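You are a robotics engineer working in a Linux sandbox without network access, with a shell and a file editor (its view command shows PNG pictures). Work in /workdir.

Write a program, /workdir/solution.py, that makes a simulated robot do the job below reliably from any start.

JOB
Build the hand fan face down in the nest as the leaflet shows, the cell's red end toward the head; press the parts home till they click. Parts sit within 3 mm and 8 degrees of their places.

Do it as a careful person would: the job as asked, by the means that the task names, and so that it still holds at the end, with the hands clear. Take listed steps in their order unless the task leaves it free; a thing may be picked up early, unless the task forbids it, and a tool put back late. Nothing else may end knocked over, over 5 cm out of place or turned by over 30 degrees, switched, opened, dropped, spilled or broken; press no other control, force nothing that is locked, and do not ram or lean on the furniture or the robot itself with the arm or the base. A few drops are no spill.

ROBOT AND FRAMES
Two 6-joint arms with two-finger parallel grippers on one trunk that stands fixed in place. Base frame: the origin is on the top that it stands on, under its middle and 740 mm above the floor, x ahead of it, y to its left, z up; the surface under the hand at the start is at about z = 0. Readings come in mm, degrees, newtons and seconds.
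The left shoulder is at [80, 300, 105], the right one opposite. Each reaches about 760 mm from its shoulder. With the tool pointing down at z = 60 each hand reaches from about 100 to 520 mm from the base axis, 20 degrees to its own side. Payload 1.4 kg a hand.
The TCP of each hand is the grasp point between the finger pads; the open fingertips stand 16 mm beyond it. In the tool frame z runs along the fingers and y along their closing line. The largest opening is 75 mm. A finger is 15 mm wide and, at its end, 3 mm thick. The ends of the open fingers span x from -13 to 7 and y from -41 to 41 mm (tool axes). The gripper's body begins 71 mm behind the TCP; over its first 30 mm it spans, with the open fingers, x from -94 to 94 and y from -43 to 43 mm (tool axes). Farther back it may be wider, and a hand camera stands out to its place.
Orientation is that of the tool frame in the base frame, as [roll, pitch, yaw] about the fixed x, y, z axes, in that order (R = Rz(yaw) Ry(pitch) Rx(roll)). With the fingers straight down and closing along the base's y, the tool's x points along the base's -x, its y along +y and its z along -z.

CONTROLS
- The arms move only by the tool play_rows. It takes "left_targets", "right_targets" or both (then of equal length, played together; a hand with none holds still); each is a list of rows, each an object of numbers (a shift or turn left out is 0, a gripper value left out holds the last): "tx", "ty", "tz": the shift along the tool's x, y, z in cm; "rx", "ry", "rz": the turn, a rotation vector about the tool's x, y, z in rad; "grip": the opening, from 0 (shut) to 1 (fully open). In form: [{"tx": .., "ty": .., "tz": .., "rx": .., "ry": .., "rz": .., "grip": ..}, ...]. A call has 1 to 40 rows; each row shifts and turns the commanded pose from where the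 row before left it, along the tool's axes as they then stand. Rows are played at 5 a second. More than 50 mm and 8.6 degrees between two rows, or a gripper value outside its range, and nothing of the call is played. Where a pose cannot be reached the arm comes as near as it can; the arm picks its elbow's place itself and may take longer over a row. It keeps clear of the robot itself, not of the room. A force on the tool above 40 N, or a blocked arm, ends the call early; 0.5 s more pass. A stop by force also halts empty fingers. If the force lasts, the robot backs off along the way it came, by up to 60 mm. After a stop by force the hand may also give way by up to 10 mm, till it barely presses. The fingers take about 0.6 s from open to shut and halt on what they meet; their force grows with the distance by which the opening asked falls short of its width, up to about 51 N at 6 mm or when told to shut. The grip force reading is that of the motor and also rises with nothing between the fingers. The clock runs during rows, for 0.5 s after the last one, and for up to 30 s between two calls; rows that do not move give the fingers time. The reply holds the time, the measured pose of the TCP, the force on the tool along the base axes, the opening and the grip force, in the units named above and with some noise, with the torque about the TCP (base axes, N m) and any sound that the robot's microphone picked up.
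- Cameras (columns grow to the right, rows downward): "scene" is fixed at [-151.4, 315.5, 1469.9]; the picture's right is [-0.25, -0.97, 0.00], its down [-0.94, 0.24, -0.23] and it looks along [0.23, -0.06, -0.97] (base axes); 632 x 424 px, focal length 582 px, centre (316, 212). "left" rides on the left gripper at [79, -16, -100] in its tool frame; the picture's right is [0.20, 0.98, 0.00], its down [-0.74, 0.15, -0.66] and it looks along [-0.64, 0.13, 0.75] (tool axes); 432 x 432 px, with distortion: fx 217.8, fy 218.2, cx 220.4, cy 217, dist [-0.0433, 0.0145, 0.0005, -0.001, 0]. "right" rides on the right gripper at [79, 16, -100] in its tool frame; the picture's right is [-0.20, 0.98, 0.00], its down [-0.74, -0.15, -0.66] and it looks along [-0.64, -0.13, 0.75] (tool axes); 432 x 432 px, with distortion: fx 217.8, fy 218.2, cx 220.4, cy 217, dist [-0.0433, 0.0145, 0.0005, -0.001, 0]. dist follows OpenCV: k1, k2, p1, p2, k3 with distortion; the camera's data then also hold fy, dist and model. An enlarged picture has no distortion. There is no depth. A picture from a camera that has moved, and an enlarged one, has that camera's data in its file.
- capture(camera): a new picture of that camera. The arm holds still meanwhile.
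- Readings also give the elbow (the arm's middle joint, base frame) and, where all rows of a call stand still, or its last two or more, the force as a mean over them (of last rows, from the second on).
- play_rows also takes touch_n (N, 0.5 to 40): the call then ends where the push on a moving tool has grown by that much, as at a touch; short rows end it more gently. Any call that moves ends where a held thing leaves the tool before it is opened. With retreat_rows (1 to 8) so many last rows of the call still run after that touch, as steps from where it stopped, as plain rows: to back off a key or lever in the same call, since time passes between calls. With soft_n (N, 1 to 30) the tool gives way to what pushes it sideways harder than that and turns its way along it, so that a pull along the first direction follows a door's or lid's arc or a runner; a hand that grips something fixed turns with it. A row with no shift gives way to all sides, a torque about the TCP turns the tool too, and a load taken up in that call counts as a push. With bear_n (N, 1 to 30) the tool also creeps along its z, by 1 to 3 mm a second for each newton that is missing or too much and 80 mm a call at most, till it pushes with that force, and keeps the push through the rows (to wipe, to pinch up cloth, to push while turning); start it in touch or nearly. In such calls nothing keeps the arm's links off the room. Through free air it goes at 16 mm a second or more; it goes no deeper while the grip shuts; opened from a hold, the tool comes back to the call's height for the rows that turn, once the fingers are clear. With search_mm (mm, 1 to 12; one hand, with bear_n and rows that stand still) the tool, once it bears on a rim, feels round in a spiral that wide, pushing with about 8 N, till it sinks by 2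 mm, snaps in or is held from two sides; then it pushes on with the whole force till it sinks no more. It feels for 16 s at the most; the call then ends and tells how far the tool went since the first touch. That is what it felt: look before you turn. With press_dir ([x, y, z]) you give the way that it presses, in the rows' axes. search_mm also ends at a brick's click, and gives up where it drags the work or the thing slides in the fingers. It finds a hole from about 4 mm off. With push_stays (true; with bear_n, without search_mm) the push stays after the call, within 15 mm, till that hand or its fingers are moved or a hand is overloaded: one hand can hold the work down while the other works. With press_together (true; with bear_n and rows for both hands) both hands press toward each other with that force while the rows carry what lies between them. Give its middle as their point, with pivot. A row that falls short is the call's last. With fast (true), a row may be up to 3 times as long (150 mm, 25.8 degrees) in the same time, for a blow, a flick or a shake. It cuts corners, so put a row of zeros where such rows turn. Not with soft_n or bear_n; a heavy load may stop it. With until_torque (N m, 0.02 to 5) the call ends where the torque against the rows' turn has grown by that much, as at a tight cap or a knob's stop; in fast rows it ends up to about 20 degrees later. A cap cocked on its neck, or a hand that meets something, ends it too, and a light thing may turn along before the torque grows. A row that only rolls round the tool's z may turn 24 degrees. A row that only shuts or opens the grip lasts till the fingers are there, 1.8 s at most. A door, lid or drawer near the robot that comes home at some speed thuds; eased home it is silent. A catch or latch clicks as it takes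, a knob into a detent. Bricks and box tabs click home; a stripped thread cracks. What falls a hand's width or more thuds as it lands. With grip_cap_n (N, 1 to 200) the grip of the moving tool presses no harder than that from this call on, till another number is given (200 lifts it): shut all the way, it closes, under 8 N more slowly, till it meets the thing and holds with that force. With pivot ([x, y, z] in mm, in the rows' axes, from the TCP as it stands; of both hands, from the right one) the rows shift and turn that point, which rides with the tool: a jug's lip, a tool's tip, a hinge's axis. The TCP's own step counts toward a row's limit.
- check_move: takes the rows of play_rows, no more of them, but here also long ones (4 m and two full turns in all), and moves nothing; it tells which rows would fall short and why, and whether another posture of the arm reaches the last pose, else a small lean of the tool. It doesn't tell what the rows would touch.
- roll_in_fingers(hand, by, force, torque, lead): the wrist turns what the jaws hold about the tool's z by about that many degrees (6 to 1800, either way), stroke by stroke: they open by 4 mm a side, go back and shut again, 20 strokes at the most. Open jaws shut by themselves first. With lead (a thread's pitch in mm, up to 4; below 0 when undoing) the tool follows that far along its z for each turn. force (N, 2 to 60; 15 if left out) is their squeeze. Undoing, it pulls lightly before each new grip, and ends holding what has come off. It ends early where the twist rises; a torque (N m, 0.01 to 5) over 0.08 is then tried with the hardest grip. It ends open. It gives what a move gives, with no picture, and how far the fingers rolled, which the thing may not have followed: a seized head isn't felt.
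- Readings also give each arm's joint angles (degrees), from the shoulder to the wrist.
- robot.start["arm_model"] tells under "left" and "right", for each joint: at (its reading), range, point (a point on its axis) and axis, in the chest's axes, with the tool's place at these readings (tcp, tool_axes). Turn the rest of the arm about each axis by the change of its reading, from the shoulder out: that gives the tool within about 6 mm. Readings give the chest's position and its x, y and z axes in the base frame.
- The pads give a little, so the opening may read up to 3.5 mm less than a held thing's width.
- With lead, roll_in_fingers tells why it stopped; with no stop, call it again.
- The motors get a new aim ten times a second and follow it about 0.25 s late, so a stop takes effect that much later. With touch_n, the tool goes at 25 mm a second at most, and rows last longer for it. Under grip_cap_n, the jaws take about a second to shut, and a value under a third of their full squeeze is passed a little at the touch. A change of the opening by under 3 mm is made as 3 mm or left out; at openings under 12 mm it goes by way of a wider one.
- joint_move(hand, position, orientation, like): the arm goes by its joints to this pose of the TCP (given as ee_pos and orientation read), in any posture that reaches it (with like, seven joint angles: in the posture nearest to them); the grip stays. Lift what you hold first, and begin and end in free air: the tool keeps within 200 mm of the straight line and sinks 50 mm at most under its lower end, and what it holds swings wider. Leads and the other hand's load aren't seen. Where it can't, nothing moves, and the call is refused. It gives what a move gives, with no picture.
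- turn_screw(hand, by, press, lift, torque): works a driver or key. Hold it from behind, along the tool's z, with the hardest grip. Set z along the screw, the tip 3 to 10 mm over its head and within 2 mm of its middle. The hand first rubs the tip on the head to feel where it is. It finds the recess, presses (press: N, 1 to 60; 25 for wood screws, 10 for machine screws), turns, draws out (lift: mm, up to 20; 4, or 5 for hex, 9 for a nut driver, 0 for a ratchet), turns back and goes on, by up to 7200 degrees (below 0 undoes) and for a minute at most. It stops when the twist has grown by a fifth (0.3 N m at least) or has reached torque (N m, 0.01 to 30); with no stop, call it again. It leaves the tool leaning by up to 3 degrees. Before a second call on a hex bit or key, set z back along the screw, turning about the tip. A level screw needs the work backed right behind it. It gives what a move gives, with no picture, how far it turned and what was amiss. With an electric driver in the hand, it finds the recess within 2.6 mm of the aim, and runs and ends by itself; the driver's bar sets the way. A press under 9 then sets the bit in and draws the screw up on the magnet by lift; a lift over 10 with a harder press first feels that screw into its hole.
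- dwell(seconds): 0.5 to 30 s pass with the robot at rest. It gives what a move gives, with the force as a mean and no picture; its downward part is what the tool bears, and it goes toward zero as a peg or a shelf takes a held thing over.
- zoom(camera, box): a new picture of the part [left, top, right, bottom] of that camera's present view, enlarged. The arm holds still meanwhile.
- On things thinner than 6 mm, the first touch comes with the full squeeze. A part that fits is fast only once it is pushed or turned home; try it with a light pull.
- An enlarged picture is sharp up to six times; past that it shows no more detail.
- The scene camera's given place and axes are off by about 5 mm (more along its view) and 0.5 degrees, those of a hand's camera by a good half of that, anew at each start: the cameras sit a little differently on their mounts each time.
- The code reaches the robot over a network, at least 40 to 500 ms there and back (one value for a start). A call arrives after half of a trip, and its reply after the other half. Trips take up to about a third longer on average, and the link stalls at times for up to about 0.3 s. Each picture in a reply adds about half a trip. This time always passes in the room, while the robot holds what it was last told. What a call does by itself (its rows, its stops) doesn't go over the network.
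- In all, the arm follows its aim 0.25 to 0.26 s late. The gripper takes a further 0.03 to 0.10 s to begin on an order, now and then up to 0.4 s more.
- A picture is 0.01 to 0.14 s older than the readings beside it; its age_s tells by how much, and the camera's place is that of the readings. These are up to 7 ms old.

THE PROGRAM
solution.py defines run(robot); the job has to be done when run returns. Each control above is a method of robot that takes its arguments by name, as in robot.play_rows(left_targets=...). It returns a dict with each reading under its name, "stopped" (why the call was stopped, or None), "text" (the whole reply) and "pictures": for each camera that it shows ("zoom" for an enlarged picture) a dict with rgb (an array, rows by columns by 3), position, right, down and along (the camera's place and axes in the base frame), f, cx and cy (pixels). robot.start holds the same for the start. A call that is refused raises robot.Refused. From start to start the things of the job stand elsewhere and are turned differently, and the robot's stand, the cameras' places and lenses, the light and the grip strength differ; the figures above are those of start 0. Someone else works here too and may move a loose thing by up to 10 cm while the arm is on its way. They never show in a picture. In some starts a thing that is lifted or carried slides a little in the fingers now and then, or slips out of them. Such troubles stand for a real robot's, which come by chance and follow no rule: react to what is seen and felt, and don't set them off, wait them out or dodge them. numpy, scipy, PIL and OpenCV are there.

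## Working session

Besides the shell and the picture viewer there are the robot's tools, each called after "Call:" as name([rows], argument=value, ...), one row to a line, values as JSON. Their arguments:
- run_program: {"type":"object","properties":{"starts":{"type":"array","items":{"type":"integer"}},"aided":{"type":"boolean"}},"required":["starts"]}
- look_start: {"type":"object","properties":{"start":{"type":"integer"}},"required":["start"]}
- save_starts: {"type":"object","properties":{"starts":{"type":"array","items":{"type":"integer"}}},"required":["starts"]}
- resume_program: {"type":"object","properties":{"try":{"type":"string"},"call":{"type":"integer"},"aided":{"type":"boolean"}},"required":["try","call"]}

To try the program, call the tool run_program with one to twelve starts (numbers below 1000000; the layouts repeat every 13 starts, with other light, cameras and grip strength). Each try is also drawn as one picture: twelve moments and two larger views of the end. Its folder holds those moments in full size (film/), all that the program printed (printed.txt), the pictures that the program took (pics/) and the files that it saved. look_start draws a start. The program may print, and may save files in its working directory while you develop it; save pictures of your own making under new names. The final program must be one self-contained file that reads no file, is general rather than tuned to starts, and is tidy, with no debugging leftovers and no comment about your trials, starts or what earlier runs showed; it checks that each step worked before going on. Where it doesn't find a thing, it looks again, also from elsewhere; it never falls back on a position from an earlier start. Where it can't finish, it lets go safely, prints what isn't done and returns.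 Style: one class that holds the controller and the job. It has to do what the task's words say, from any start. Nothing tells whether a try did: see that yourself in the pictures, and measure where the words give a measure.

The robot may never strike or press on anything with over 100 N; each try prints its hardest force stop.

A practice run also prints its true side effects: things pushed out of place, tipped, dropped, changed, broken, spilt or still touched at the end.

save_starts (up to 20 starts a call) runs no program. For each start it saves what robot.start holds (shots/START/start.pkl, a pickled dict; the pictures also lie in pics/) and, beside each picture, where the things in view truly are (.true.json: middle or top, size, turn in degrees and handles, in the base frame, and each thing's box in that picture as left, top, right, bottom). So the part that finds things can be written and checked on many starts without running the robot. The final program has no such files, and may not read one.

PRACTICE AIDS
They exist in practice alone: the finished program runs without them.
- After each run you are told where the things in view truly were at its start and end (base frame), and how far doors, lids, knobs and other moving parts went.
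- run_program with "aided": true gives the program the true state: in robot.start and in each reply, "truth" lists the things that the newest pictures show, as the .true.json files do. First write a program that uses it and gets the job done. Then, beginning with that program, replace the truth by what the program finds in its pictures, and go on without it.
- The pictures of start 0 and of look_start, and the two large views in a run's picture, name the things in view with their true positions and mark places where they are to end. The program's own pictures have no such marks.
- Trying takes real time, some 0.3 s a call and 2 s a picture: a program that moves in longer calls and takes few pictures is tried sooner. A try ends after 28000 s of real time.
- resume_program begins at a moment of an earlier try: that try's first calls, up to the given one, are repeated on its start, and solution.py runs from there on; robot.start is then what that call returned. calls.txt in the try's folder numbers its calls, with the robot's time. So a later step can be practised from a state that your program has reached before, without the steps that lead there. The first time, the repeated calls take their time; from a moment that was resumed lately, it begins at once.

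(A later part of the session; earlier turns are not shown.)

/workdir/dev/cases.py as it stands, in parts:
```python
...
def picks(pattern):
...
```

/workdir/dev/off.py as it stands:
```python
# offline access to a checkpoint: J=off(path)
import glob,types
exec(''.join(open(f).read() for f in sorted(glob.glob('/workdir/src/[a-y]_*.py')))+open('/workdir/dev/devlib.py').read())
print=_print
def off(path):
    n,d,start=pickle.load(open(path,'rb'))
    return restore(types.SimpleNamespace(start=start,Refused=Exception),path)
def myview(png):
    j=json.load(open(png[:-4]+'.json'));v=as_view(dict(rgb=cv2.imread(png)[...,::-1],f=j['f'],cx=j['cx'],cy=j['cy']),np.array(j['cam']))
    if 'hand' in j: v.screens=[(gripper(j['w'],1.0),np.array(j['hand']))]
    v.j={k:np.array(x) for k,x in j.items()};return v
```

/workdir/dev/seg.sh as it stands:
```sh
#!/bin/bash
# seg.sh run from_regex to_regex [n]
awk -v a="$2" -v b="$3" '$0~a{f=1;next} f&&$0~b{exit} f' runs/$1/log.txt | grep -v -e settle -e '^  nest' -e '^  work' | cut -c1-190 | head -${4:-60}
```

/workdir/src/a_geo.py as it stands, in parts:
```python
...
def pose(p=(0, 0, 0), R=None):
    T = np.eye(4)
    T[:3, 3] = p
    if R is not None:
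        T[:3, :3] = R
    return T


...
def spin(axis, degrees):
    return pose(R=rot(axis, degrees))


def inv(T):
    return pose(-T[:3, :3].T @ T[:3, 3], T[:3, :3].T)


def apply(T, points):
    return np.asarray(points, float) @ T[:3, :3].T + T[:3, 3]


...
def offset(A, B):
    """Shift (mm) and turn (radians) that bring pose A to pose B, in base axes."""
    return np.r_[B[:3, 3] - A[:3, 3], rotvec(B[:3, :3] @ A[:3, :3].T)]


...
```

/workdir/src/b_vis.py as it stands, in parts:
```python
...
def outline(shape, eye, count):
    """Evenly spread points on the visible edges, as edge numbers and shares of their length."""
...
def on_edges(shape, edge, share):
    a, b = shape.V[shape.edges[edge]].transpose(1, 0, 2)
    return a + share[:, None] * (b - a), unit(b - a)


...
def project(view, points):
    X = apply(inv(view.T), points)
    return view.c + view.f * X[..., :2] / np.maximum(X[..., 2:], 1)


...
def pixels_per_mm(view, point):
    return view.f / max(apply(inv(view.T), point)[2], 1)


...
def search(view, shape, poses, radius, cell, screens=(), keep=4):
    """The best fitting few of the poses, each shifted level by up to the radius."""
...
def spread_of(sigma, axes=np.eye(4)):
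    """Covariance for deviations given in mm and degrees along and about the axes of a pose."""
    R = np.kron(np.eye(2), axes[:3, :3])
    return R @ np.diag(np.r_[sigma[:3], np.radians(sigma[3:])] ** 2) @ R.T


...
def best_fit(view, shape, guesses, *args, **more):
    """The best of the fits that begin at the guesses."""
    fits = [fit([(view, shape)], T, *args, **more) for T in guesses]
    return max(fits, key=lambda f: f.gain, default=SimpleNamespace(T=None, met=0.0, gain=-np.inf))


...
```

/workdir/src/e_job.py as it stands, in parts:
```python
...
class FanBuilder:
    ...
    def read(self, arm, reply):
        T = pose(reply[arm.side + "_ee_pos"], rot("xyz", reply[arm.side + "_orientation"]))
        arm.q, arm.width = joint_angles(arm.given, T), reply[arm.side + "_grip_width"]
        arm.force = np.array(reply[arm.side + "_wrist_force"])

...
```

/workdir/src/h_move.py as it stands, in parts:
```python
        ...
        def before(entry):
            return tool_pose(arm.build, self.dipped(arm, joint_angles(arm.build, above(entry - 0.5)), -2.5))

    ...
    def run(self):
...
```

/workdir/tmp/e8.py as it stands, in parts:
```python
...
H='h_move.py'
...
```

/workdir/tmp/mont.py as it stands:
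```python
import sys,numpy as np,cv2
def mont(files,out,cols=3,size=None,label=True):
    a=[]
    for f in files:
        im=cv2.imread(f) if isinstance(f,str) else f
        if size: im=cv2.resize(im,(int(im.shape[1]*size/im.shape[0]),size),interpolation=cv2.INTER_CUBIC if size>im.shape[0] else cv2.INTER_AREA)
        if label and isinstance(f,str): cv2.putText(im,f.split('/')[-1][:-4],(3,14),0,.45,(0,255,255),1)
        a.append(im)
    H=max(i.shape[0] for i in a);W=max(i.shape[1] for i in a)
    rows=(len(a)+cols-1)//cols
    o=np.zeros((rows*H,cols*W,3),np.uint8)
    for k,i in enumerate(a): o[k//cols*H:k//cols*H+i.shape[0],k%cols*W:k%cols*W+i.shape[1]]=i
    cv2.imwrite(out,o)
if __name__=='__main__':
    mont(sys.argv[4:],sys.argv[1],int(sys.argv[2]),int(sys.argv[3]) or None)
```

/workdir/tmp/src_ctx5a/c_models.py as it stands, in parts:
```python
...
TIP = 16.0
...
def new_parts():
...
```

```bash
cd /workdir
cat > tmp/an2.py <<'E'
exec(open('dev/off.py').read());exec(open('dev/cases.py').read())
import sys,multiprocessing as mp
P={p.name:p for p in new_parts()}
def both(view,hand,shape,lp,sigma):
    expected, cell = hand @ lp, max(0.5, 1.3 * shape.gleam)
    guesses = [expected] + search(view, shape, [expected], 2*sigma[0]+.5, cell, keep=2)
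    held = best_fit(view, shape, guesses, spread_of(sigma, hand), 0.6, expected=expected, bloom=0.1)
    slides = [hand @ pose([0, 0, TIP - 3 + z]) @ spin("y", a) @ pose([0, 0, 3 - TIP]) @ lp
              for z in np.arange(-3, 8, 1.5) for a in range(-42, 43, 6)]
    slid = best_fit(view, shape, search(view, shape, slides, 0.6, cell),
                    spread_of((0.6, 0.2, 1, 1, 4, 1.5), hand), 0.8, bloom=0.1)
    return held,slid
def one(c):
    out=[];part=P[c.name];lp=c.before.copy();lp[2,3]-=.4
    if not c.sight: return out
    for k,f in enumerate([c.held]+c.later[:3]):
        v=myview(f);H=v.j['hand']
        held,slid=both(v,H,part.shape,lp,(1.5,.3,.5,1,2,2) if k==0 else (0.15, 0.1, 0.15, 0.3, 0.5, 0.5))
        o=offset(inv(H)@held.T,inv(H)@slid.T)*[1,1,1,57,57,57]
        out.append((c.run[-2:],os.path.basename(f),held.met,held.gain,slid.met,slid.gain,o))
        if held.met>.3: lp=inv(H)@held.T
    return out
if __name__=='__main__':
    R=sum(mp.Pool(2).map(one,list(picks('runs/036_*'))),[])
    pickle.dump(R,open('tmp/an2.pk','wb'));print(len(R))
    for r in R:
        if (r[4]>r[2]+.04 or r[2]<.42) and (np.linalg.norm(r[6][:3])>1 or abs(r[6][4])>4 or r[2]<.42): print(r[0],r[1][:-4].ljust(26),'%.2f %4.0f | %.2f %4.0f'%r[2:6],r[6].round(1))
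E
time python3 tmp/an2.py
```

```text
348
13 0162_hover_cooler_tile     0.69   29 | 0.74   29 [-1.5  0.3  2.2 -0.2 -0.8 -0. ]
13 0169_lowered_cooler_tile   0.64   26 | 0.69   23 [ -2.1   0.1  -2.7  -0.1 -29.5   0.3]
14 0135_lowered_front_housing 0.42  253 | 0.41  249 [-0.   0.  -0.  -0.  -0.  -0.1]
14 0162_lowered_cooler_tile   0.72   32 | 0.77   35 [-1.1 -0.2  1.6  0.1 -0.5  0.2]
14 0178_held_heat_sink        0.36   41 | 0.25    1 [ -4.3  -1.5   1.6  -0.  -31.6  -1.3]
15 0173_held_cooler_tile      0.71   34 | 0.75   36 [-0.9  0.2  1.4 -0.1 -0.7 -0. ]
15 0387_lowered_motor         0.47   20 | 0.57   28 [-1.   0.1  0.8 -0.  -2.  -0. ]
15 0532_hover_driver_board    0.54   51 | 0.58   59 [-0.9  0.3  1.2 -0.2 -1.4 -0.2]
15 0633_hover_cell_clamp      0.58   35 | 0.66   46 [ 1.4 -0.3 -1.4  0.2  4.   0.1]
15 0664_held_wire_loop        0.40   28 | 0.44   35 [ 0.8 -0.2 -1.1 -0.1  1.3  0.1]
15 0666_hover_wire_loop       0.33   15 | 0.33   12 [-0.5  0.8  3.5 -1.   9.  -1.3]
15 0668_hover_wire_loop       0.35   19 | 0.35   17 [ 0.7  0.3  1.1 -1.3  9.2 -0.2]
15 0679_lowered_wire_loop     0.34   17 | 0.28    5 [-0.   1.1  5.  -1.7 17.6 -0.1]
15 0790_held_wire_loop        0.34   13 | 0.36   16 [ 1.7  1.5  4.1 -2.  19.9  0.2]
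15 0792_hover_wire_loop       0.35   17 | 0.46   30 [-0.8  0.3  0.8 -0.8 -3.   0.7]
15 0794_hover_wire_loop       0.21   -6 | 0.26    2 [ -2.4   0.   -0.7   0.  -34.4  -0.2]
15 0799_lowered_wire_loop     0.20   -8 | 0.28    5 [ 0.4  1.9  7.4 -1.  21.5 -1. ]
15 0868_held_wire_loop        0.19   -9 | 0.20   -7 [ 3.  -0.4 -2.7  0.5  6.6  0.4]
15 0870_hover_wire_loop       0.15  -15 | 0.15  -17 [ -4.   -1.2   0.5   0.1 -40.2   0.1]
15 0872_hover_wire_loop       0.02  -34 | 0.21   -5 [ 3.2  0.9  2.7 -0.2 43.5 -0.1]
15 0879_lowered_wire_loop     0.07  -27 | 0.20   -5 [ 1.1 -1.4  5.6 -0.1 42.1  0.1]
16 0314_lowered_motor         0.45   18 | 0.63   34 [-1.8 -0.3  1.9  0.1 -2.   0.1]
16 0669_hover_wire_loop       0.40   24 | 0.28    5 [ 2.3 -0.9  4.5 -0.6 22.6  0.2]
17 0176_held_cooler_tile      0.70   31 | 0.76   35 [-0.8  0.2  1.4 -0.5 -0.  -0.2]
17 0178_hover_cooler_tile     0.74   34 | 0.79   37 [-0.9  0.2  1.3 -0.1 -0.8 -0.1]
17 0580_held_driver_board     0.49   40 | 0.54   48 [-0.5  0.1  1.3 -0.5  4.1 -0.1]
17 0582_hover_driver_board    0.57   53 | 0.62   62 [ 0.8 -0.3 -0.2 -0.6  6.1 -0.5]
17 0596_lowered_driver_board  0.51   44 | 0.61   60 [ 1.  -0.6 -2.   0.1  3.2 -0.5]
17 0715_hover_cell_clamp      0.60   35 | 0.67   44 [ 1.4 -0.3 -1.4  0.1  3.6  0.1]
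17 0755_held_wire_loop        0.41   27 | 0.31   11 [ 1.1  1.6  6.4  0.1 22.8 -0.1]
17 0757_hover_wire_loop       0.33   14 | 0.39   22 [-0.9  0.3  1.3 -0.4 -1.3 -0.3]
17 0759_hover_wire_loop       0.35   17 | 0.33   15 [ 2.  -0.3 -3.   0.2  1.7  0.3]
17 0771_lowered_wire_loop     0.37   20 | 0.27    3 [ -3.7   0.4   1.4  -0.2 -42.9  -0.8]
18 0117_held_front_housing    0.39  212 | 0.37  185 [ 0.7 -0.2 -1.  -0.1  0.3  0.2]
18 0133_lowered_front_housing 0.39  214 | 0.39  215 [ 0.1  0.  -0.1 -0.1  0.1  0.1]
18 0152_hover_cooler_tile     0.72   32 | 0.76   33 [-1.2  0.3  1.8 -0.  -0.7 -0.1]
18 0158_lowered_cooler_tile   0.65   27 | 0.75   32 [-1.1  0.2  1.7 -0.3 -0.4 -0.2]
18 0260_hover_motor           0.57   28 | 0.61   32 [ 0.8 -0.2 -1.3 -0.1 -0.1 -0. ]
18 0272_lowered_motor         0.42   15 | 0.57   28 [-1.7  0.3  1.8  1.1 -2.6  0. ]
18 0405_hover_driver_board    0.46   37 | 0.57   56 [ 2.4 -0.5 -2.1  0.1 10.6 -0. ]
19 0150_hover_cooler_tile     0.79   38 | 0.83   40 [-0.9  0.1  1.3 -0.2 -0.8 -0. ]
19 0152_hover_cooler_tile     0.78   37 | 0.82   39 [-1.2  0.2  1.8 -0.3 -0.7 -0.1]
19 0156_lowered_cooler_tile   0.73   34 | 0.81   38 [-1.1  0.2  1.7 -0.3 -0.7 -0.2]
19 0248_lowered_motor         0.42   16 | 0.60   30 [-1.8  0.4  1.6  0.8 -2.8  0. ]
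19 0367_hover_driver_board    0.57   53 | 0.63   62 [ 0.5  0.   0.2 -0.6  5.9 -0.4]
19 0378_lowered_driver_board  0.57   53 | 0.62   64 [ 0.5 -0.5 -1.9 -0.  -4.7 -0. ]
19 0409_hover_cell            0.35   20 | 0.68   72 [ -5.7   0.2   1.7  -0.2 -29.4   0.4]
19 0411_hover_cell            0.34   19 | 0.69   73 [ -5.6   0.2   1.4   0.  -29.8   0.9]
19 0425_lowered_cell          0.32   14 | 0.69   74 [ -5.5   0.1   1.6  -0.2 -28.9   1.5]
19 0451_held_cell_clamp       0.66   42 | 0.74   50 [ 1.4 -0.3 -1.7  0.6  0.7  0.5]
19 0453_hover_cell_clamp      0.56   31 | 0.60   37 [ 1.4 -0.3 -1.4  0.4  3.6  0.2]
19 0455_hover_cell_clamp      0.59   34 | 0.63   40 [ 1.4 -0.3 -1.4  0.4  3.3  0.1]
19 0465_lowered_cell_clamp    0.71   46 | 0.75   51 [ 1.1 -0.3 -1.4  0.3  0.4  0.2]
19 0493_held_wire_loop        0.38   22 | 0.36   18 [ 0.6  1.6  5.4 -2.8 20.   0.3]
19 0495_hover_wire_loop       0.29    8 | 0.36   18 [ -2.7   0.3  -0.3   0.2 -28.6   0.6]
19 0497_hover_wire_loop       0.34   15 | 0.40   22 [-0.7  0.3  1.  -1.  -1.   0. ]
19 0504_lowered_wire_loop     0.22   -4 | 0.29    7 [ 3.4  1.5  2.3  0.8 21.4 -0.3]
20 0122_held_front_housing    0.42  252 | 0.42  261 [ 0.   0.  -0.1 -0.1 -0.1 -0. ]
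20 0138_lowered_front_housing 0.41  248 | 0.41  245 [ 0.1  0.  -0.1 -0.1  0.   0. ]
20 0154_held_cooler_tile      0.64   27 | 0.70   31 [-1.   0.1  1.6 -0.  -0.5  0. ]
20 0156_hover_cooler_tile     0.73   33 | 0.77   35 [-1.3  0.2  1.8 -0.2 -1.  -0.2]
20 0179_held_heat_sink        0.40   64 | 0.28   16 [ -4.1   0.4   1.7  -0.  -29.   -0.1]
20 0303_lowered_motor         0.44   17 | 0.56   27 [-1.   0.1  0.7  0.  -3.1 -0.1]
20 0714_held_wire_loop        0.28    6 | 0.10  -26 [-1.2  1.6  1.6  0.2 -7.8 -2.8]
20 0716_hover_wire_loop       0.15  -15 | 0.16  -13 [ 0.2  1.8  4.9 -0.4 21.6 -1.4]
20 0718_hover_wire_loop       0.15  -15 | 0.39   25 [ 0.9 -0.3 -1.3 -0.5  8.3  1.2]
20 0722_lowered_wire_loop     0.14  -16 | 0.49   34 [-1.2  0.1  0.1 -0.6 -1.5 -0.3]
22 0156_hover_cooler_tile     0.78   38 | 0.83   41 [-1.3  0.2  1.8 -0.3 -1.  -0.2]
22 0158_hover_cooler_tile     0.74   36 | 0.79   37 [-1.5  0.2  2.1 -0.3 -1.1 -0.2]
22 0165_lowered_cooler_tile   0.73   35 | 0.79   38 [-1.1  0.2  1.6 -0.2 -0.5 -0.2]
23 0152_held_cooler_tile      0.54   20 | 0.73   33 [-0.9  0.2  1.5  0.1  0.2  0.1]
23 0154_hover_cooler_tile     0.66   28 | 0.74   33 [-1.3  0.2  1.8 -0.2 -1.2 -0.2]
23 0156_hover_cooler_tile     0.66   29 | 0.71   31 [ -1.1   0.1  -2.    0.2 -15.1   0.3]
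23 0270_lowered_motor         0.43   17 | 0.61   33 [-1.9  0.4  1.8 -0.4 -2.2 -0. ]
real	2m36.854s
user	5m7.658s
sys	0m0.851s
```

```bash
cd /workdir && cat > tmp/an3.py <<'E'
exec(open('dev/off.py').read());exec(open('dev/cases.py').read())
P={p.name:p for p in new_parts()}
def draw(v,items,size=460,crop=None):
    im=cv2.resize(v.rgb[...,::-1],None,fx=2,fy=2,interpolation=cv2.INTER_CUBIC)
    for k,(sh,T) in enumerate(items):
        e,s=outline(sh,apply(inv(T),v.T[:3,3]),90)
        for p in (project(v,apply(T,on_edges(sh,e,s)[0]))+.5)*2-.5: cv2.circle(im,tuple(np.int32(p*16)),28,[(0,0,255),(0,255,255)][k],-1,cv2.LINE_AA,4)
    if crop is not None:
        c=project(v,crop[0])*2;h=crop[1]*pixels_per_mm(v,crop[0])*2;im=cv2.getRectSubPix(im,(int(2*h),int(2*h)),tuple(map(float,c)))
    return cv2.resize(im,(size,size),interpolation=cv2.INTER_AREA)
if __name__=='__main__':
  rows=[]
  for c in picks('runs/036_*'):
    if c.name!='wire loop' or not c.sight or (c.run[-2:]=='15' and c.n>700): continue
    sh=P[c.name].shape;row=[]
    sv=myview(c.sight);row.append(draw(sv,[],370))
    for f in [c.held]+c.later[1:2]:
        v=myview(f);H=v.j['hand'];row.append(draw(v,[(sh,H@c.before)],370,(apply(H@c.before,[0,2,2]),22)))
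    rows.append(np.vstack(row));print(c.run,c.grasp.lean)
  cv2.imwrite('tmp/m.png',np.hstack(rows))
E
python3 tmp/an3.py
```

```text
runs/036_start15 15
runs/036_start16 0
runs/036_start17 0
runs/036_start19 0
runs/036_start20 15
```

View /workdir/tmp/m.png

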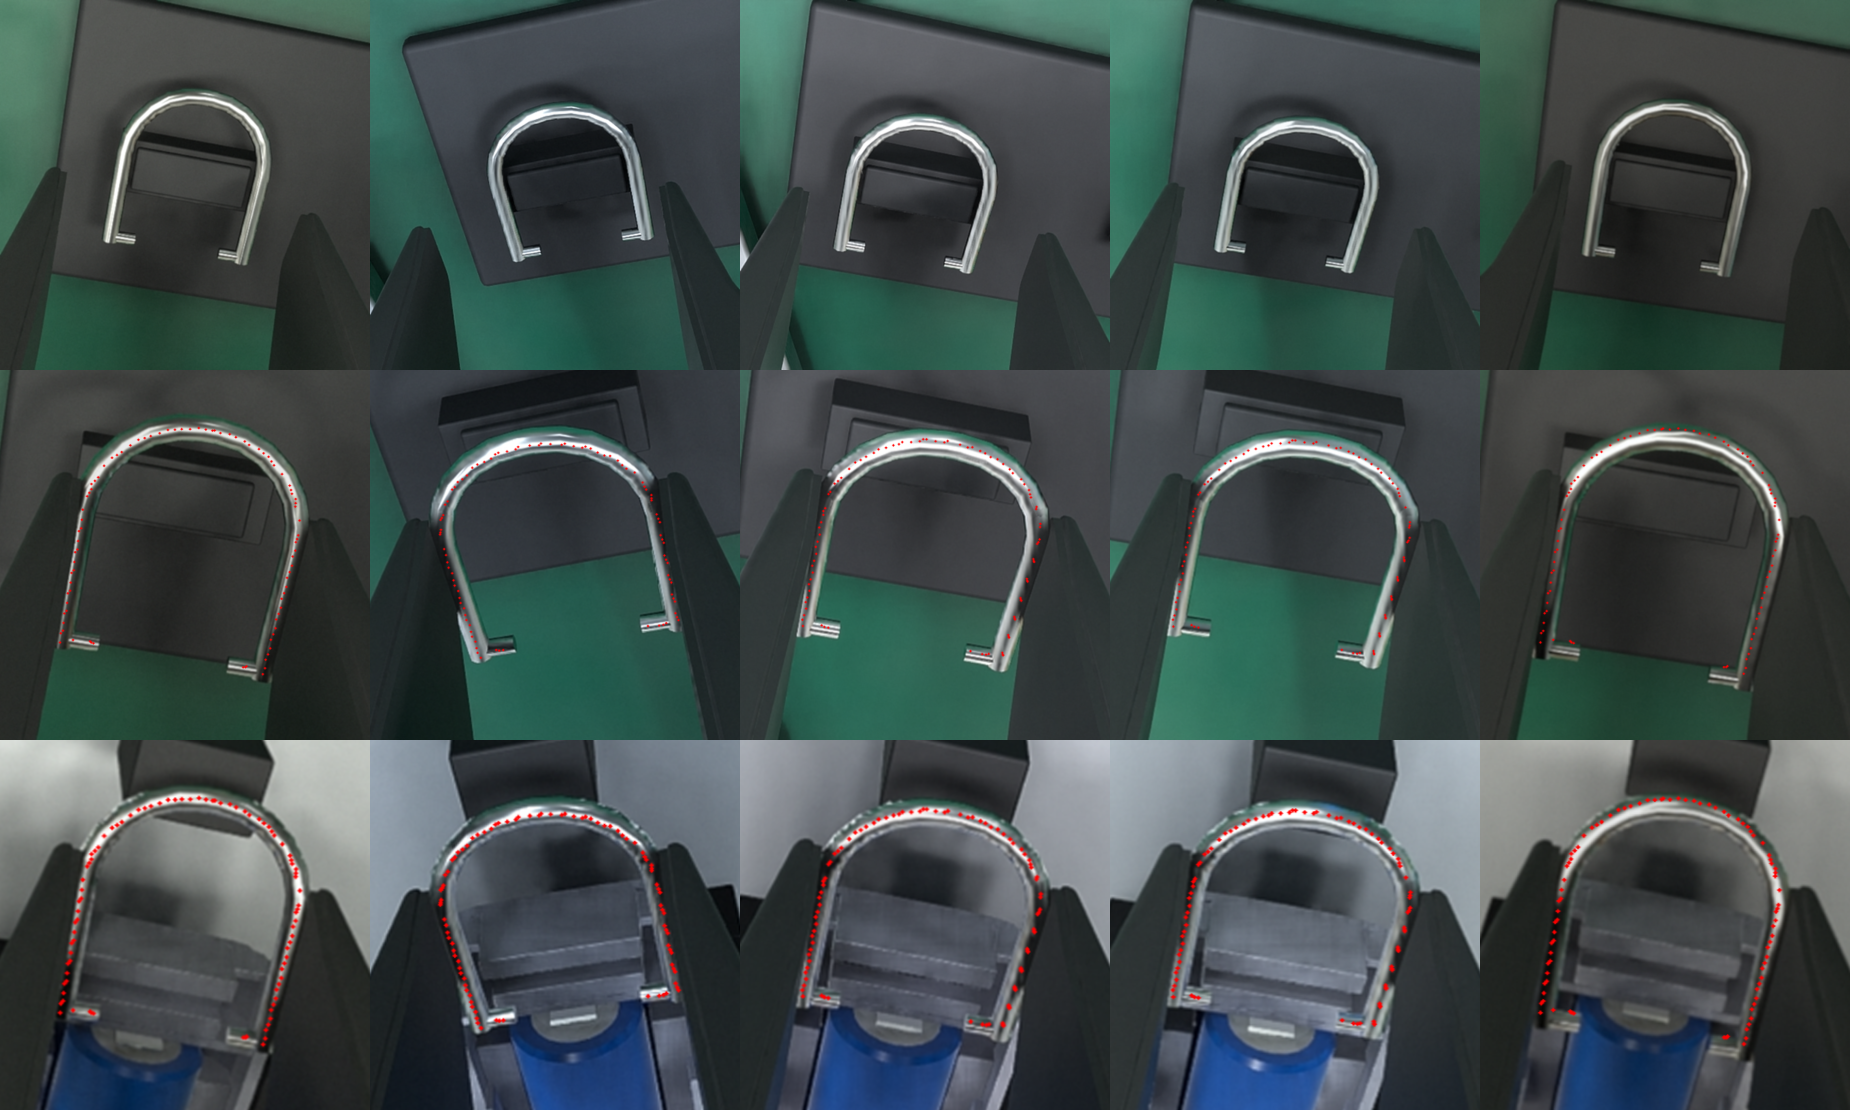

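```bash
cd /workdir && cat > tmp/placed.py <<'E'
import re,glob,sys,collections
R=collections.defaultdict(list)
num=lambda s:[float(x) for x in re.findall(r'-?\d+\.\d*',s)]
for d in sorted(sum((glob.glob(a) for a in sys.argv[1:]),[])):
    L=[l.rstrip() for l in open(d+'/log.txt') if 'settle' not in l]
    for i,l in enumerate(L):
        if l.startswith('plan'): part=re.split(' left| right',l[5:])[0]
        if l.startswith('  placed'):
            g=num(l);R[part].append('%s:(%.1f %.1f %.1f t%.0f|%.2f %.2f%s)'%(d[-2:],*g[:3],(g[3]**2+g[4]**2)**.5,g[6],g[8],'!'*('ASKEW' in l)))
for p,v in R.items(): print(p,' '.join(v))
E
python3 tmp/placed.py 'runs/036_*'
```

```text
front housing 13:(-0.0 -0.3 -0.7 t0|0.50 0.51) 14:(0.6 0.0 -0.2 t0|0.54 0.53) 15:(0.7 0.2 0.5 t0|0.53 0.53) 16:(0.1 -0.2 -0.5 t0|0.53 0.54) 17:(-0.6 0.3 0.4 t0|0.54 0.54) 18:(0.6 -0.0 0.3 t0|0.46 0.46) 19:(0.5 -0.2 -0.2 t0|0.49 0.50) 20:(0.2 -0.3 -0.5 t0|0.47 0.48) 22:(0.7 -0.1 -0.1 t0|0.55 0.55) 23:(-0.5 -0.1 -0.3 t0|0.52 0.53) 24:(-0.4 -0.1 -0.3 t0|0.51 0.51)
cooler tile 13:(0.1 0.1 0.2 t2|0.69 0.71) 14:(0.1 0.1 -0.5 t0|0.81 0.73) 15:(0.8 -3.0 1.8 t17|0.46 0.75!) 15:(0.0 0.9 0.6 t1|0.63 0.69) 16:(0.2 0.2 0.0 t1|0.68 0.75) 17:(0.2 0.0 -0.2 t1|0.72 0.76) 18:(0.1 0.1 -0.3 t1|0.77 0.72) 19:(0.2 -0.0 -0.1 t1|0.70 0.75) 20:(0.1 -0.1 0.0 t2|0.72 0.72) 22:(0.1 -0.2 -0.6 t0|0.84 0.73) 23:(0.1 0.3 -0.2 t1|0.73 0.71) 24:(0.0 -0.1 -0.5 t0|0.82 0.72)
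heat sink 13:(-0.0 0.2 0.8 t1|0.59 0.58) 14:(0.1 -0.1 0.8 t0|0.46 0.46) 15:(0.0 0.2 1.5 t0|0.58 0.58) 16:(0.1 -0.1 1.0 t1|0.58 0.58) 17:(0.1 -0.1 1.6 t0|0.60 0.59) 18:(0.0 0.1 1.1 t0|0.54 0.53) 19:(0.1 -0.2 0.9 t1|0.59 0.60) 20:(0.0 -0.1 1.1 t1|0.42 0.44) 20:(0.0 -0.0 1.2 t1|0.42 0.43) 20:(-0.1 0.2 1.0 t1|0.42 0.44) 22:(0.1 -0.1 0.9 t0|0.61 0.61) 23:(0.0 0.4 3.1 t0|0.50 0.50) 24:(0.0 -0.0 1.0 t0|0.58 0.57)
motor 13:(-3.1 -0.1 7.7 t2|0.58 0.58!) 15:(-1.2 -0.2 5.4 t3|0.60 0.54!) 16:(-2.2 0.5 6.2 t3|0.64 0.62!) 17:(-2.2 -1.2 6.7 t1|0.62 0.58!) 17:(-2.6 0.1 5.7 t4|0.64 0.57!) 17:(-1.6 -0.1 4.2 t1|0.64 0.61!) 18:(-2.0 -0.4 5.6 t2|0.53 0.56!) 19:(-2.1 -0.7 6.1 t2|0.60 0.60!) 20:(-1.2 -0.0 6.3 t13|0.55 0.53!) 22:(-2.5 -0.8 6.3 t1|0.65 0.59!) 22:(-2.6 -1.0 7.0 t1|0.64 0.58!) 22:(-4.2 -0.8 7.9 t10|0.36 0.48!) 22:(-0.8 -1.1 7.5 t24|0.26 0.59!) 23:(-3.2 -1.1 8.0 t2|0.58 0.55!) 23:(-2.7 -0.1 7.1 t2|0.62 0.60!)
rotor 15:(0.1 -0.2 0.9 t0|0.63 0.64) 16:(0.2 -0.2 0.8 t0|0.67 0.68) 17:(-0.2 0.1 0.7 t0|0.64 0.67) 18:(-1.2 -0.1 2.5 t0|0.57 0.66!) 19:(-0.2 0.1 0.9 t0|0.63 0.66) 20:(-0.1 -0.1 1.3 t0|0.62 0.66)
frame 15:(0.1 0.1 1.2 t1|0.66 0.66) 16:(-0.3 -0.0 1.0 t1|0.67 0.68) 17:(0.1 -0.1 1.1 t1|0.68 0.66) 18:(0.1 0.2 0.9 t0|0.61 0.61) 19:(-0.1 0.1 1.3 t1|0.67 0.67) 20:(-0.0 0.3 1.3 t1|0.64 0.64)
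driver board 15:(-0.2 -0.1 -0.6 t1|0.55 0.55) 16:(-0.1 1.7 2.1 t4|0.48 0.62!) 16:(0.5 0.9 3.7 t3|0.55 0.61) 16:(0.5 0.9 3.6 t4|0.58 0.63) 16:(0.5 0.8 3.6 t3|0.58 0.63) 16:(-0.4 -0.4 -0.2 t1|0.57 0.60) 17:(-0.2 -1.6 2.5 t1|0.56 0.62!) 18:(0.0 0.1 2.9 t1|0.15 0.18) 19:(0.2 -0.1 -0.4 t2|0.58 0.61) 20:(1.3 0.9 2.4 t4|0.38 0.55!) 20:(1.3 0.7 2.7 t4|0.38 0.54!) 20:(1.3 0.7 2.5 t4|0.50 0.56!) 20:(1.3 0.5 2.5 t4|0.38 0.56!) 20:(0.2 -0.2 -0.0 t1|0.57 0.60)
cell 15:(0.1 0.1 5.1 t2|0.68 0.72) 16:(-0.1 0.1 5.5 t1|0.70 0.75) 17:(0.1 0.1 4.7 t1|0.70 0.75) 19:(-0.2 0.5 5.2 t2|0.72 0.74) 20:(-0.1 0.1 5.3 t1|0.67 0.70)
cell clamp 15:(0.3 0.0 1.4 t1|0.59 0.58) 16:(-0.7 -0.3 -0.5 t5|0.70 0.70) 16:(-0.7 -0.2 -0.4 t5|0.70 0.70) 17:(0.3 0.2 1.4 t0|0.55 0.62) 19:(0.1 -0.1 1.5 t1|0.57 0.59) 20:(0.2 -0.0 1.5 t1|0.55 0.55)
wire loop 15:(0.2 -0.0 -3.3 t0|0.05 0.28) 15:(0.1 -1.6 3.4 t5|0.31 0.43!) 15:(1.1 -4.1 3.1 t5|0.13 0.50!) 15:(1.9 2.5 7.2 t3|0.10 0.42!) 16:(-0.6 0.2 1.9 t4|0.38 0.37) 16:(-0.6 0.2 1.4 t4|0.33 0.29) 17:(0.4 0.1 1.6 t1|0.42 0.36) 17:(0.2 0.1 1.3 t2|0.36 0.31) 19:(0.2 -0.1 -1.9 t1|0.05 0.24) 20:(-0.2 -0.1 -0.3 t2|0.39 0.37) 20:(-0.1 0.0 1.0 t2|0.34 0.36)
back shell 16:(-0.0 -0.1 1.1 t1|0.58 0.59) 17:(-0.1 -0.3 1.4 t1|0.56 0.61) 17:(-0.3 -0.2 0.2 t0|0.54 0.55) 17:(-0.1 -0.5 2.2 t2|0.59 0.60) 20:(-0.0 -0.2 1.1 t1|0.53 0.53)
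grille 16:(0.1 -0.3 -0.2 t0|0.64 0.55) 17:(-0.4 0.0 -1.0 t0|0.56 0.48) 20:(0.0 -0.2 -0.7 t0|0.58 0.45)
trim ring 16:(-0.1 0.2 1.7 t1|0.65 0.67) 17:(-4.3 1.0 2.5 t5|0.25 0.65!) 17:(-0.3 -0.1 1.5 t0|0.58 0.62) 20:(0.1 0.2 2.2 t0|0.59 0.59)
```

```bash
cd /workdir && cat runs/036_start21/log.txt | head; ls runs/036_start21/pics; python3 tmp/mont.py tmp/m.png 3 632 runs/036_start21/pics/00[5-9]_zoom.png runs/036_start21/pics/000_scene.png
```

```text
nest guess [ 112.45 -380.76   -0.9 ] 11.42 0.17
nest guess [ 100.04 -390.15   -2.82] 30.12 0.18
nest guess [ 324.53 -484.91   -0.45] -90.2 0.21
Stopped: the nest is not to be seen.
Not built in: front housing, cooler tile, heat sink, motor, rotor, frame, driver board, cell, cell clamp, wire loop, back shell, grille, trim ring.
000_left.json
000_left.png
000_right.json
000_right.png
000_scene.json
000_scene.png
006_zoom.json
006_zoom.png
007_zoom.json
007_zoom.png
009_zoom.json
009_zoom.png
010_zoom.json
010_zoom.png
```

View /workdir/tmp/m.png

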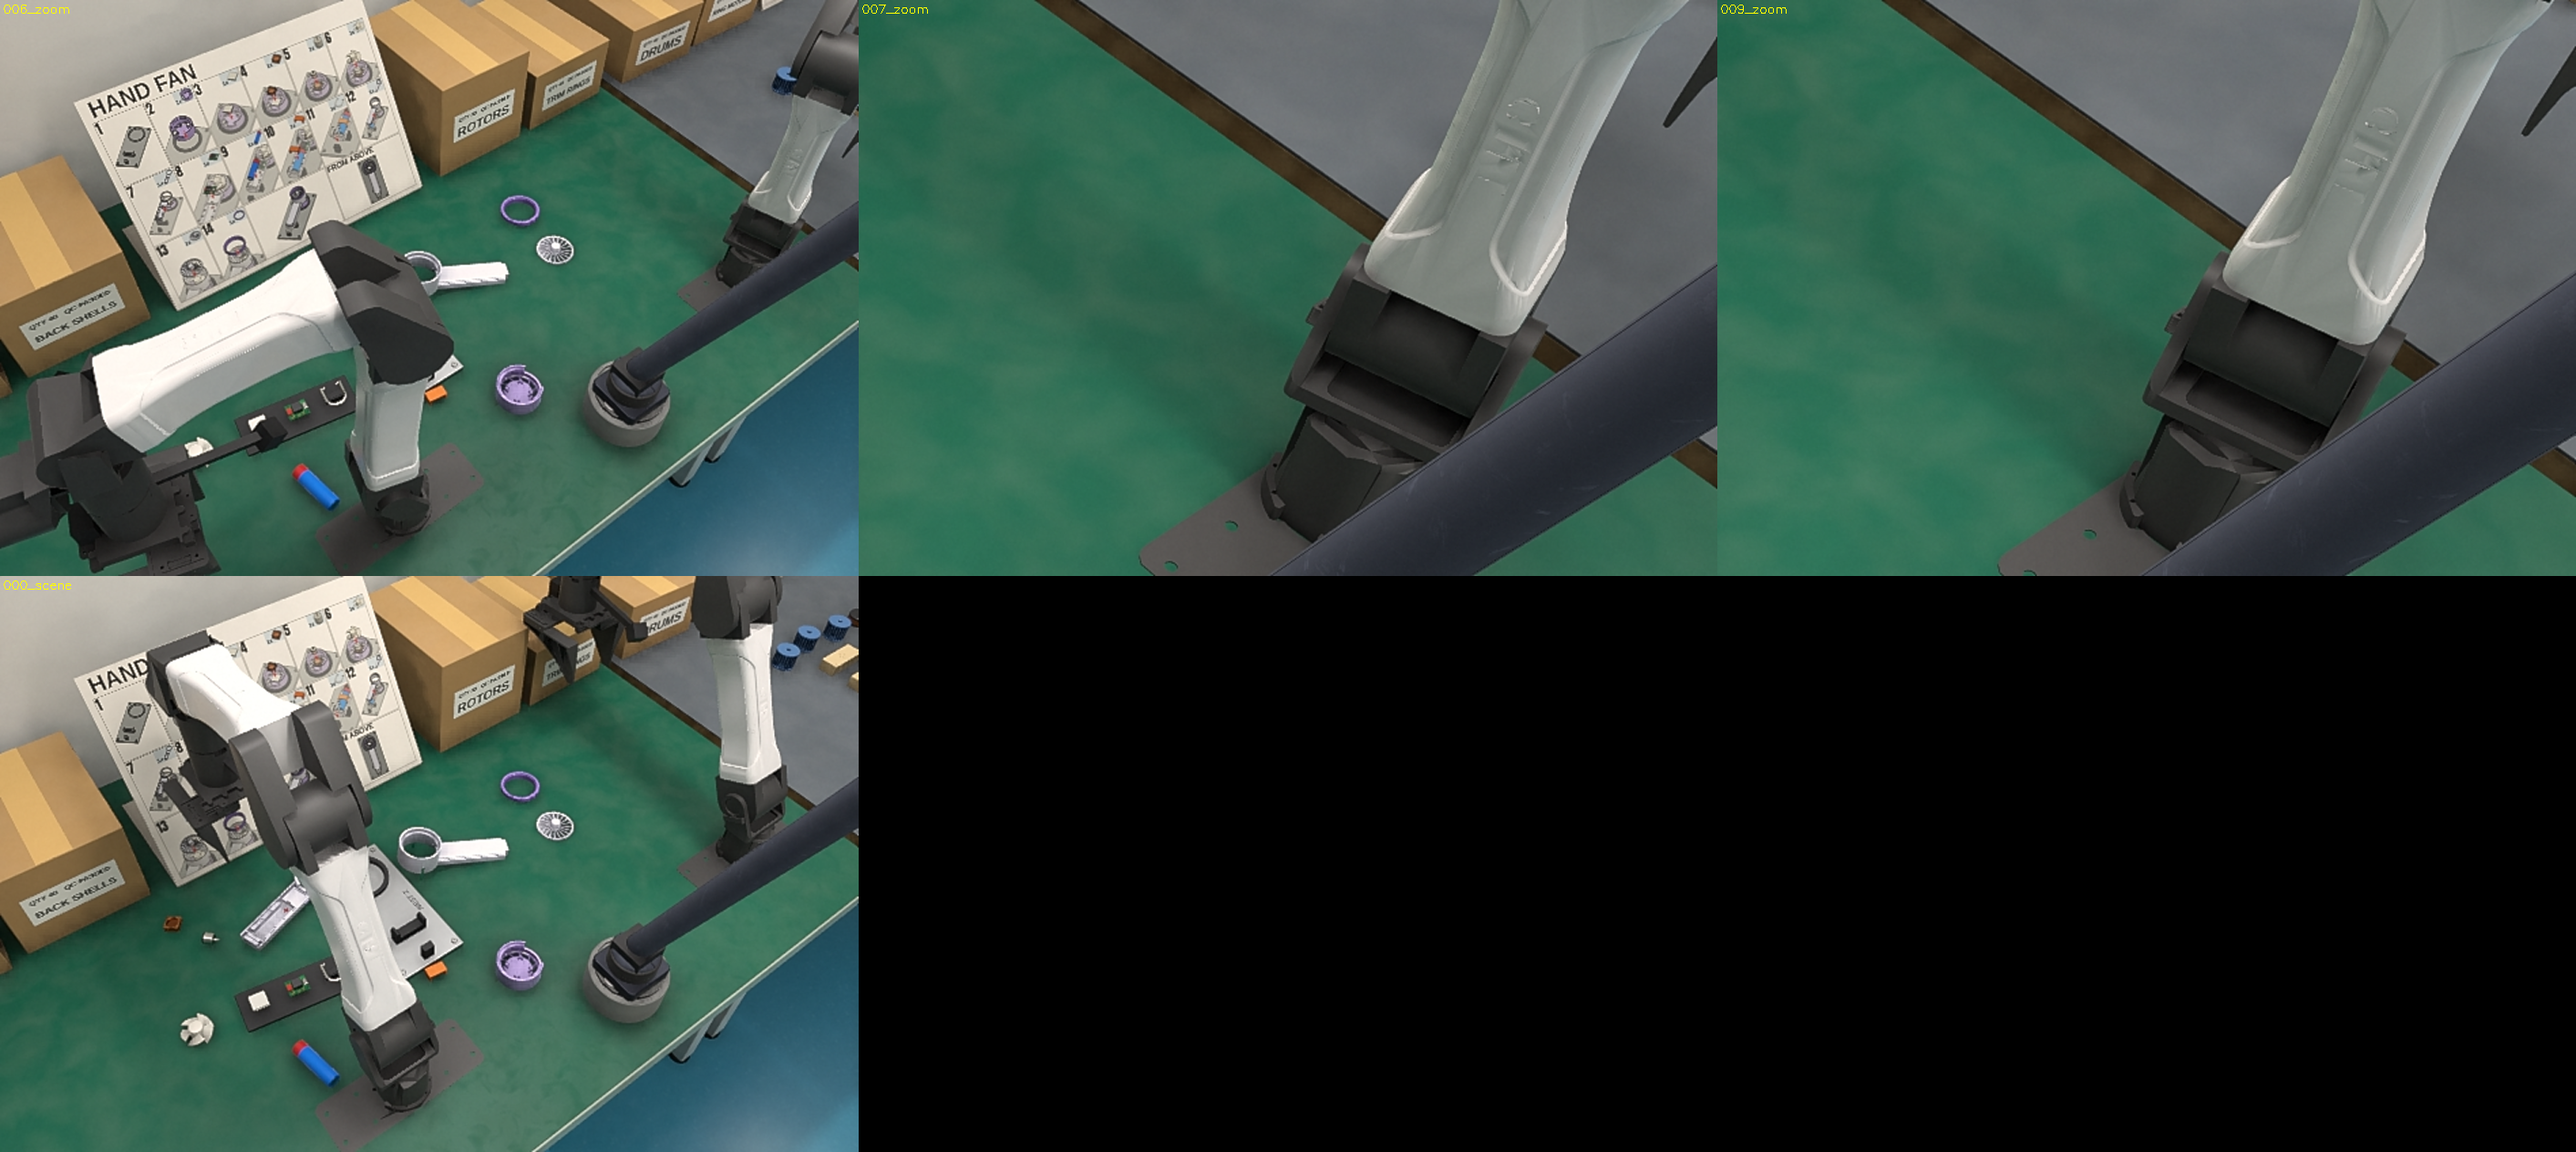

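```bash
cd /workdir && cat tmp/why.py; ls runs/036_start24/*.pk runs/036_start14/*.pk | tail -12; python3 tmp/why.py $(ls runs/036_start24/*trouble.pk | tail -1) motor | head -70; cat src/d_arm.py | sed -n 100,171p
```

```text
exec(open('/workdir/dev/off.py').read())
def why(J,arm,T,opening):
    q=joint_angles(arm.build,T);over=J.eased(arm,raised(T,45))
    return 'j%5.1f/%5.1f self%5.1f/%5.1f body6 %6.1f tips1 %6.1f'%(room_in_joints(q),room_in_joints(over),room_from_self(arm,q,T,opening),room_from_self(arm,over,raised(T,45),opening),J.body_room(arm,q,T,opening,6),J.finger_room(T,opening,1))+' q%s'%np.round(q)
J=off(sys.argv[1]);p=J.things[sys.argv[2]];T=J.places[p.name];J.remap(without=(p.name,))
print(p.name,T[:3,3],heading(T),T[:3,2],[a.base for a in J.arms])
G=J.side_grasps(p,[31,0,-30]) if T[2,2]<.9 else [leaning(g,l) for g in p.grasps+p.handles if not g.lean for l in (0,28)]
for arm in J.arms:
    for g in G: print(arm.side,g.lean,why(J,arm,T@g.pose,g.opening))
runs/036_start14/cp_0208_built_heat_sink.pk
runs/036_start14/cp_0211_trouble.pk
runs/036_start14/cp_0227_trouble.pk
runs/036_start24/cp_0051_ready.pk
runs/036_start24/cp_0105_surveyed.pk
runs/036_start24/cp_0120_over_front_housing.pk
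runs/036_start24/cp_0134_built_front_housing.pk
runs/036_start24/cp_0145_over_cooler_tile.pk
runs/036_start24/cp_0165_built_cooler_tile.pk
runs/036_start24/cp_0180_over_heat_sink.pk
runs/036_start24/cp_0201_built_heat_sink.pk
runs/036_start24/cp_0201_trouble.pk
motor [119.81 224.78   7.6 ] -174.60809158320447 [-0.09  1.    0.02] [array([ 59.9, 300. ]), array([  59.9, -300. ])]
left 31 j 16.5/ 10.6 self-28.0/-18.8 body6   -6.7 tips1   -1.7 q[-17. -59. 158.  69.  28.  65.]
left 0 j 25.7/ 16.0 self-25.5/-10.7 body6   36.4 tips1    6.6 q[-60. -28. 149.  60.   1.  25.]
left 30 j 21.3/  9.6 self -5.7/ -0.2 body6   11.4 tips1    3.5 q[-70.   8. 136.  67.  -7.  14.]
left 31 j 11.9/  4.0 self-29.3/-33.6 body6  -38.2 tips1  -51.2 q[ 49. -31. 163.  70.  20. -42.]
left 0 j -2.6/ -2.1 self-35.4/-32.9 body6   12.3 tips1  -13.5 q[ -25.  -50.  156.   76.   -0. -121.]
left 30 j-40.7/-40.4 self-27.4/-11.6 body6   28.8 tips1    3.4 q[ -61.  -15.  145.   80.  -11. -159.]
right 31 j-52.7/-52.7 self174.9/174.5 body6  -51.8 tips1   -1.7 q[ 85.  72.  22. 115.   5. 171.]
right 0 j-49.2/-49.1 self197.1/164.6 body6  -49.2 tips1    6.6 q[ 82.  54.  49.  76.  -0. 167.]
right 30 j-48.8/-48.8 self280.3/284.4 body6  -22.5 tips1    3.5 q[ 80.  30. 104.  15.  -8. 167.]
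right 31 j-22.2/  0.0 self187.3/192.8 body6  -58.4 tips1  -51.2 q[ 86.  77.  22. 110.   5.  -8.]
right 0 j  0.0/  0.0 self128.9/129.9 body6  -57.8 tips1  -13.5 q[ 84.  69.  22.  87.  -0. -11.]
right 30 j 52.2/ 44.5 self235.4/212.5 body6  -32.1 tips1    3.4 q[ 82.  41.  74.  34.  -7. -11.]
    radii = np.append(np.zeros(len(points) - 1), 17)
    foot = np.linalg.norm((np.abs(points - [*arm.base, 0]) - [8.5, 84, 46.5]).clip(0), axis=1) - 26
    shoulder, elbow = arm_chain(arm.build, q)[:2]
    share = ((points - shoulder) @ (elbow - shoulder) / LINKS[0] ** 2).clip(0, 1)
    upper = np.linalg.norm(points - shoulder - share[:, None] * (elbow - shoulder), axis=1) - 47
    return (np.minimum(foot, upper) - radii).min()


# ---------------------------------------------------------------- the bench as a map of heights

MAP_CORNER, MAP_SIZE = np.array([-300, -850]), (1000, 1700)
MAT_CELL = 4
TALL = 400.0


def cells(points):
    """Map rows and columns of points."""
    index = np.clip(np.rint(points[..., :2] - MAP_CORNER).astype(int), 0, np.array(MAP_SIZE) - 1)
    return index[..., 0], index[..., 1]


def round_kernel(radius):
    return cv2.getStructuringElement(cv2.MORPH_ELLIPSE, (2 * radius + 1,) * 2)


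def paint_heights(heights, shape, T):
    corners = apply(T, shape.V)[shape.F[shape.normal @ T[2, :3] > 0.02]]
    layer = np.full_like(heights, -1)
    tops = corners[..., 2].max(1)
    pixels = np.rint((corners[..., :2] - MAP_CORNER)[..., ::-1] * 8).astype(np.int32)
    for k in np.argsort(tops):
        cv2.fillConvexPoly(layer, pixels[k], float(tops[k]), cv2.LINE_8, 3)
    np.maximum(heights, layer, out=heights)


def headroom(heights, points):
    return (points[:, 2] - heights[cells(points)]).min()


def landed(view, part, T, heights):
    """The pose T moved along the line of sight till the part lies on what is under it."""
    below = cv2.erode(heights.clip(0), round_kernel(1))
    poses = [at_height(view, part, T, T[2, 3] + lift) for lift in np.arange(-8, 8.1, 0.25)]
    return min(poses, key=lambda P: abs(headroom(below, apply(P, part.shape.V))))


def widened(heights):
    """The map as it is and with everything on it widened, by margin."""
    maps = {0: heights, 1: cv2.dilate(heights, round_kernel(1)), 3: cv2.dilate(heights, round_kernel(3))}
    for narrow, wide in ((3, 6), (6, 12), (12, 21)):
        maps[wide] = cv2.dilate(maps[narrow], round_kernel(3), iterations=(wide - narrow) // 3)
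    return maps


def mat_points():
    x, y = np.meshgrid(*[np.arange(0, n, MAT_CELL) + c for n, c in zip(MAP_SIZE, MAP_CORNER)], indexing="ij")
    return np.stack([x, y, 0 * x], -1)


def behind_mat(mat, paper, least):
    """Heights beyond the last green seen in each lane: there the cartons stand, and the leaflet that leans back."""
    patches, _ = ndimage.label(ndimage.binary_opening(mat, np.ones((2, 3))))
    mat = (np.bincount(patches.ravel())[patches] > 400) & (patches > 0)
    rows = np.arange(len(mat))[:, None]
    bulky = ndimage.grey_opening(~mat & (rows * MAT_CELL > least - MAP_CORNER[0]), 110 // MAT_CELL)
    last = ((mat & ~np.logical_or.accumulate(bulky)) * rows).max(0)
    last = ndimage.grey_opening(ndimage.grey_closing(last, 80 // MAT_CELL), 130 // MAT_CELL)
    strip = np.take_along_axis(paper, np.minimum(last + np.arange(1, 6)[:, None], len(mat) - 1), 0).sum(0) > 0
    leaflet = ndimage.binary_erosion(ndimage.binary_opening(ndimage.binary_closing(strip, np.ones(5)), np.ones(60)),
                                     np.ones(9))
    depth = np.arange(MAP_SIZE[0])[:, None] - np.maximum(last * MAT_CELL, least - MAP_CORNER[0]).repeat(MAT_CELL)
    return np.where(depth > 0, np.where(leaflet.repeat(MAT_CELL), np.minimum(15 + 2.8 * depth, TALL), TALL), -1)
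```

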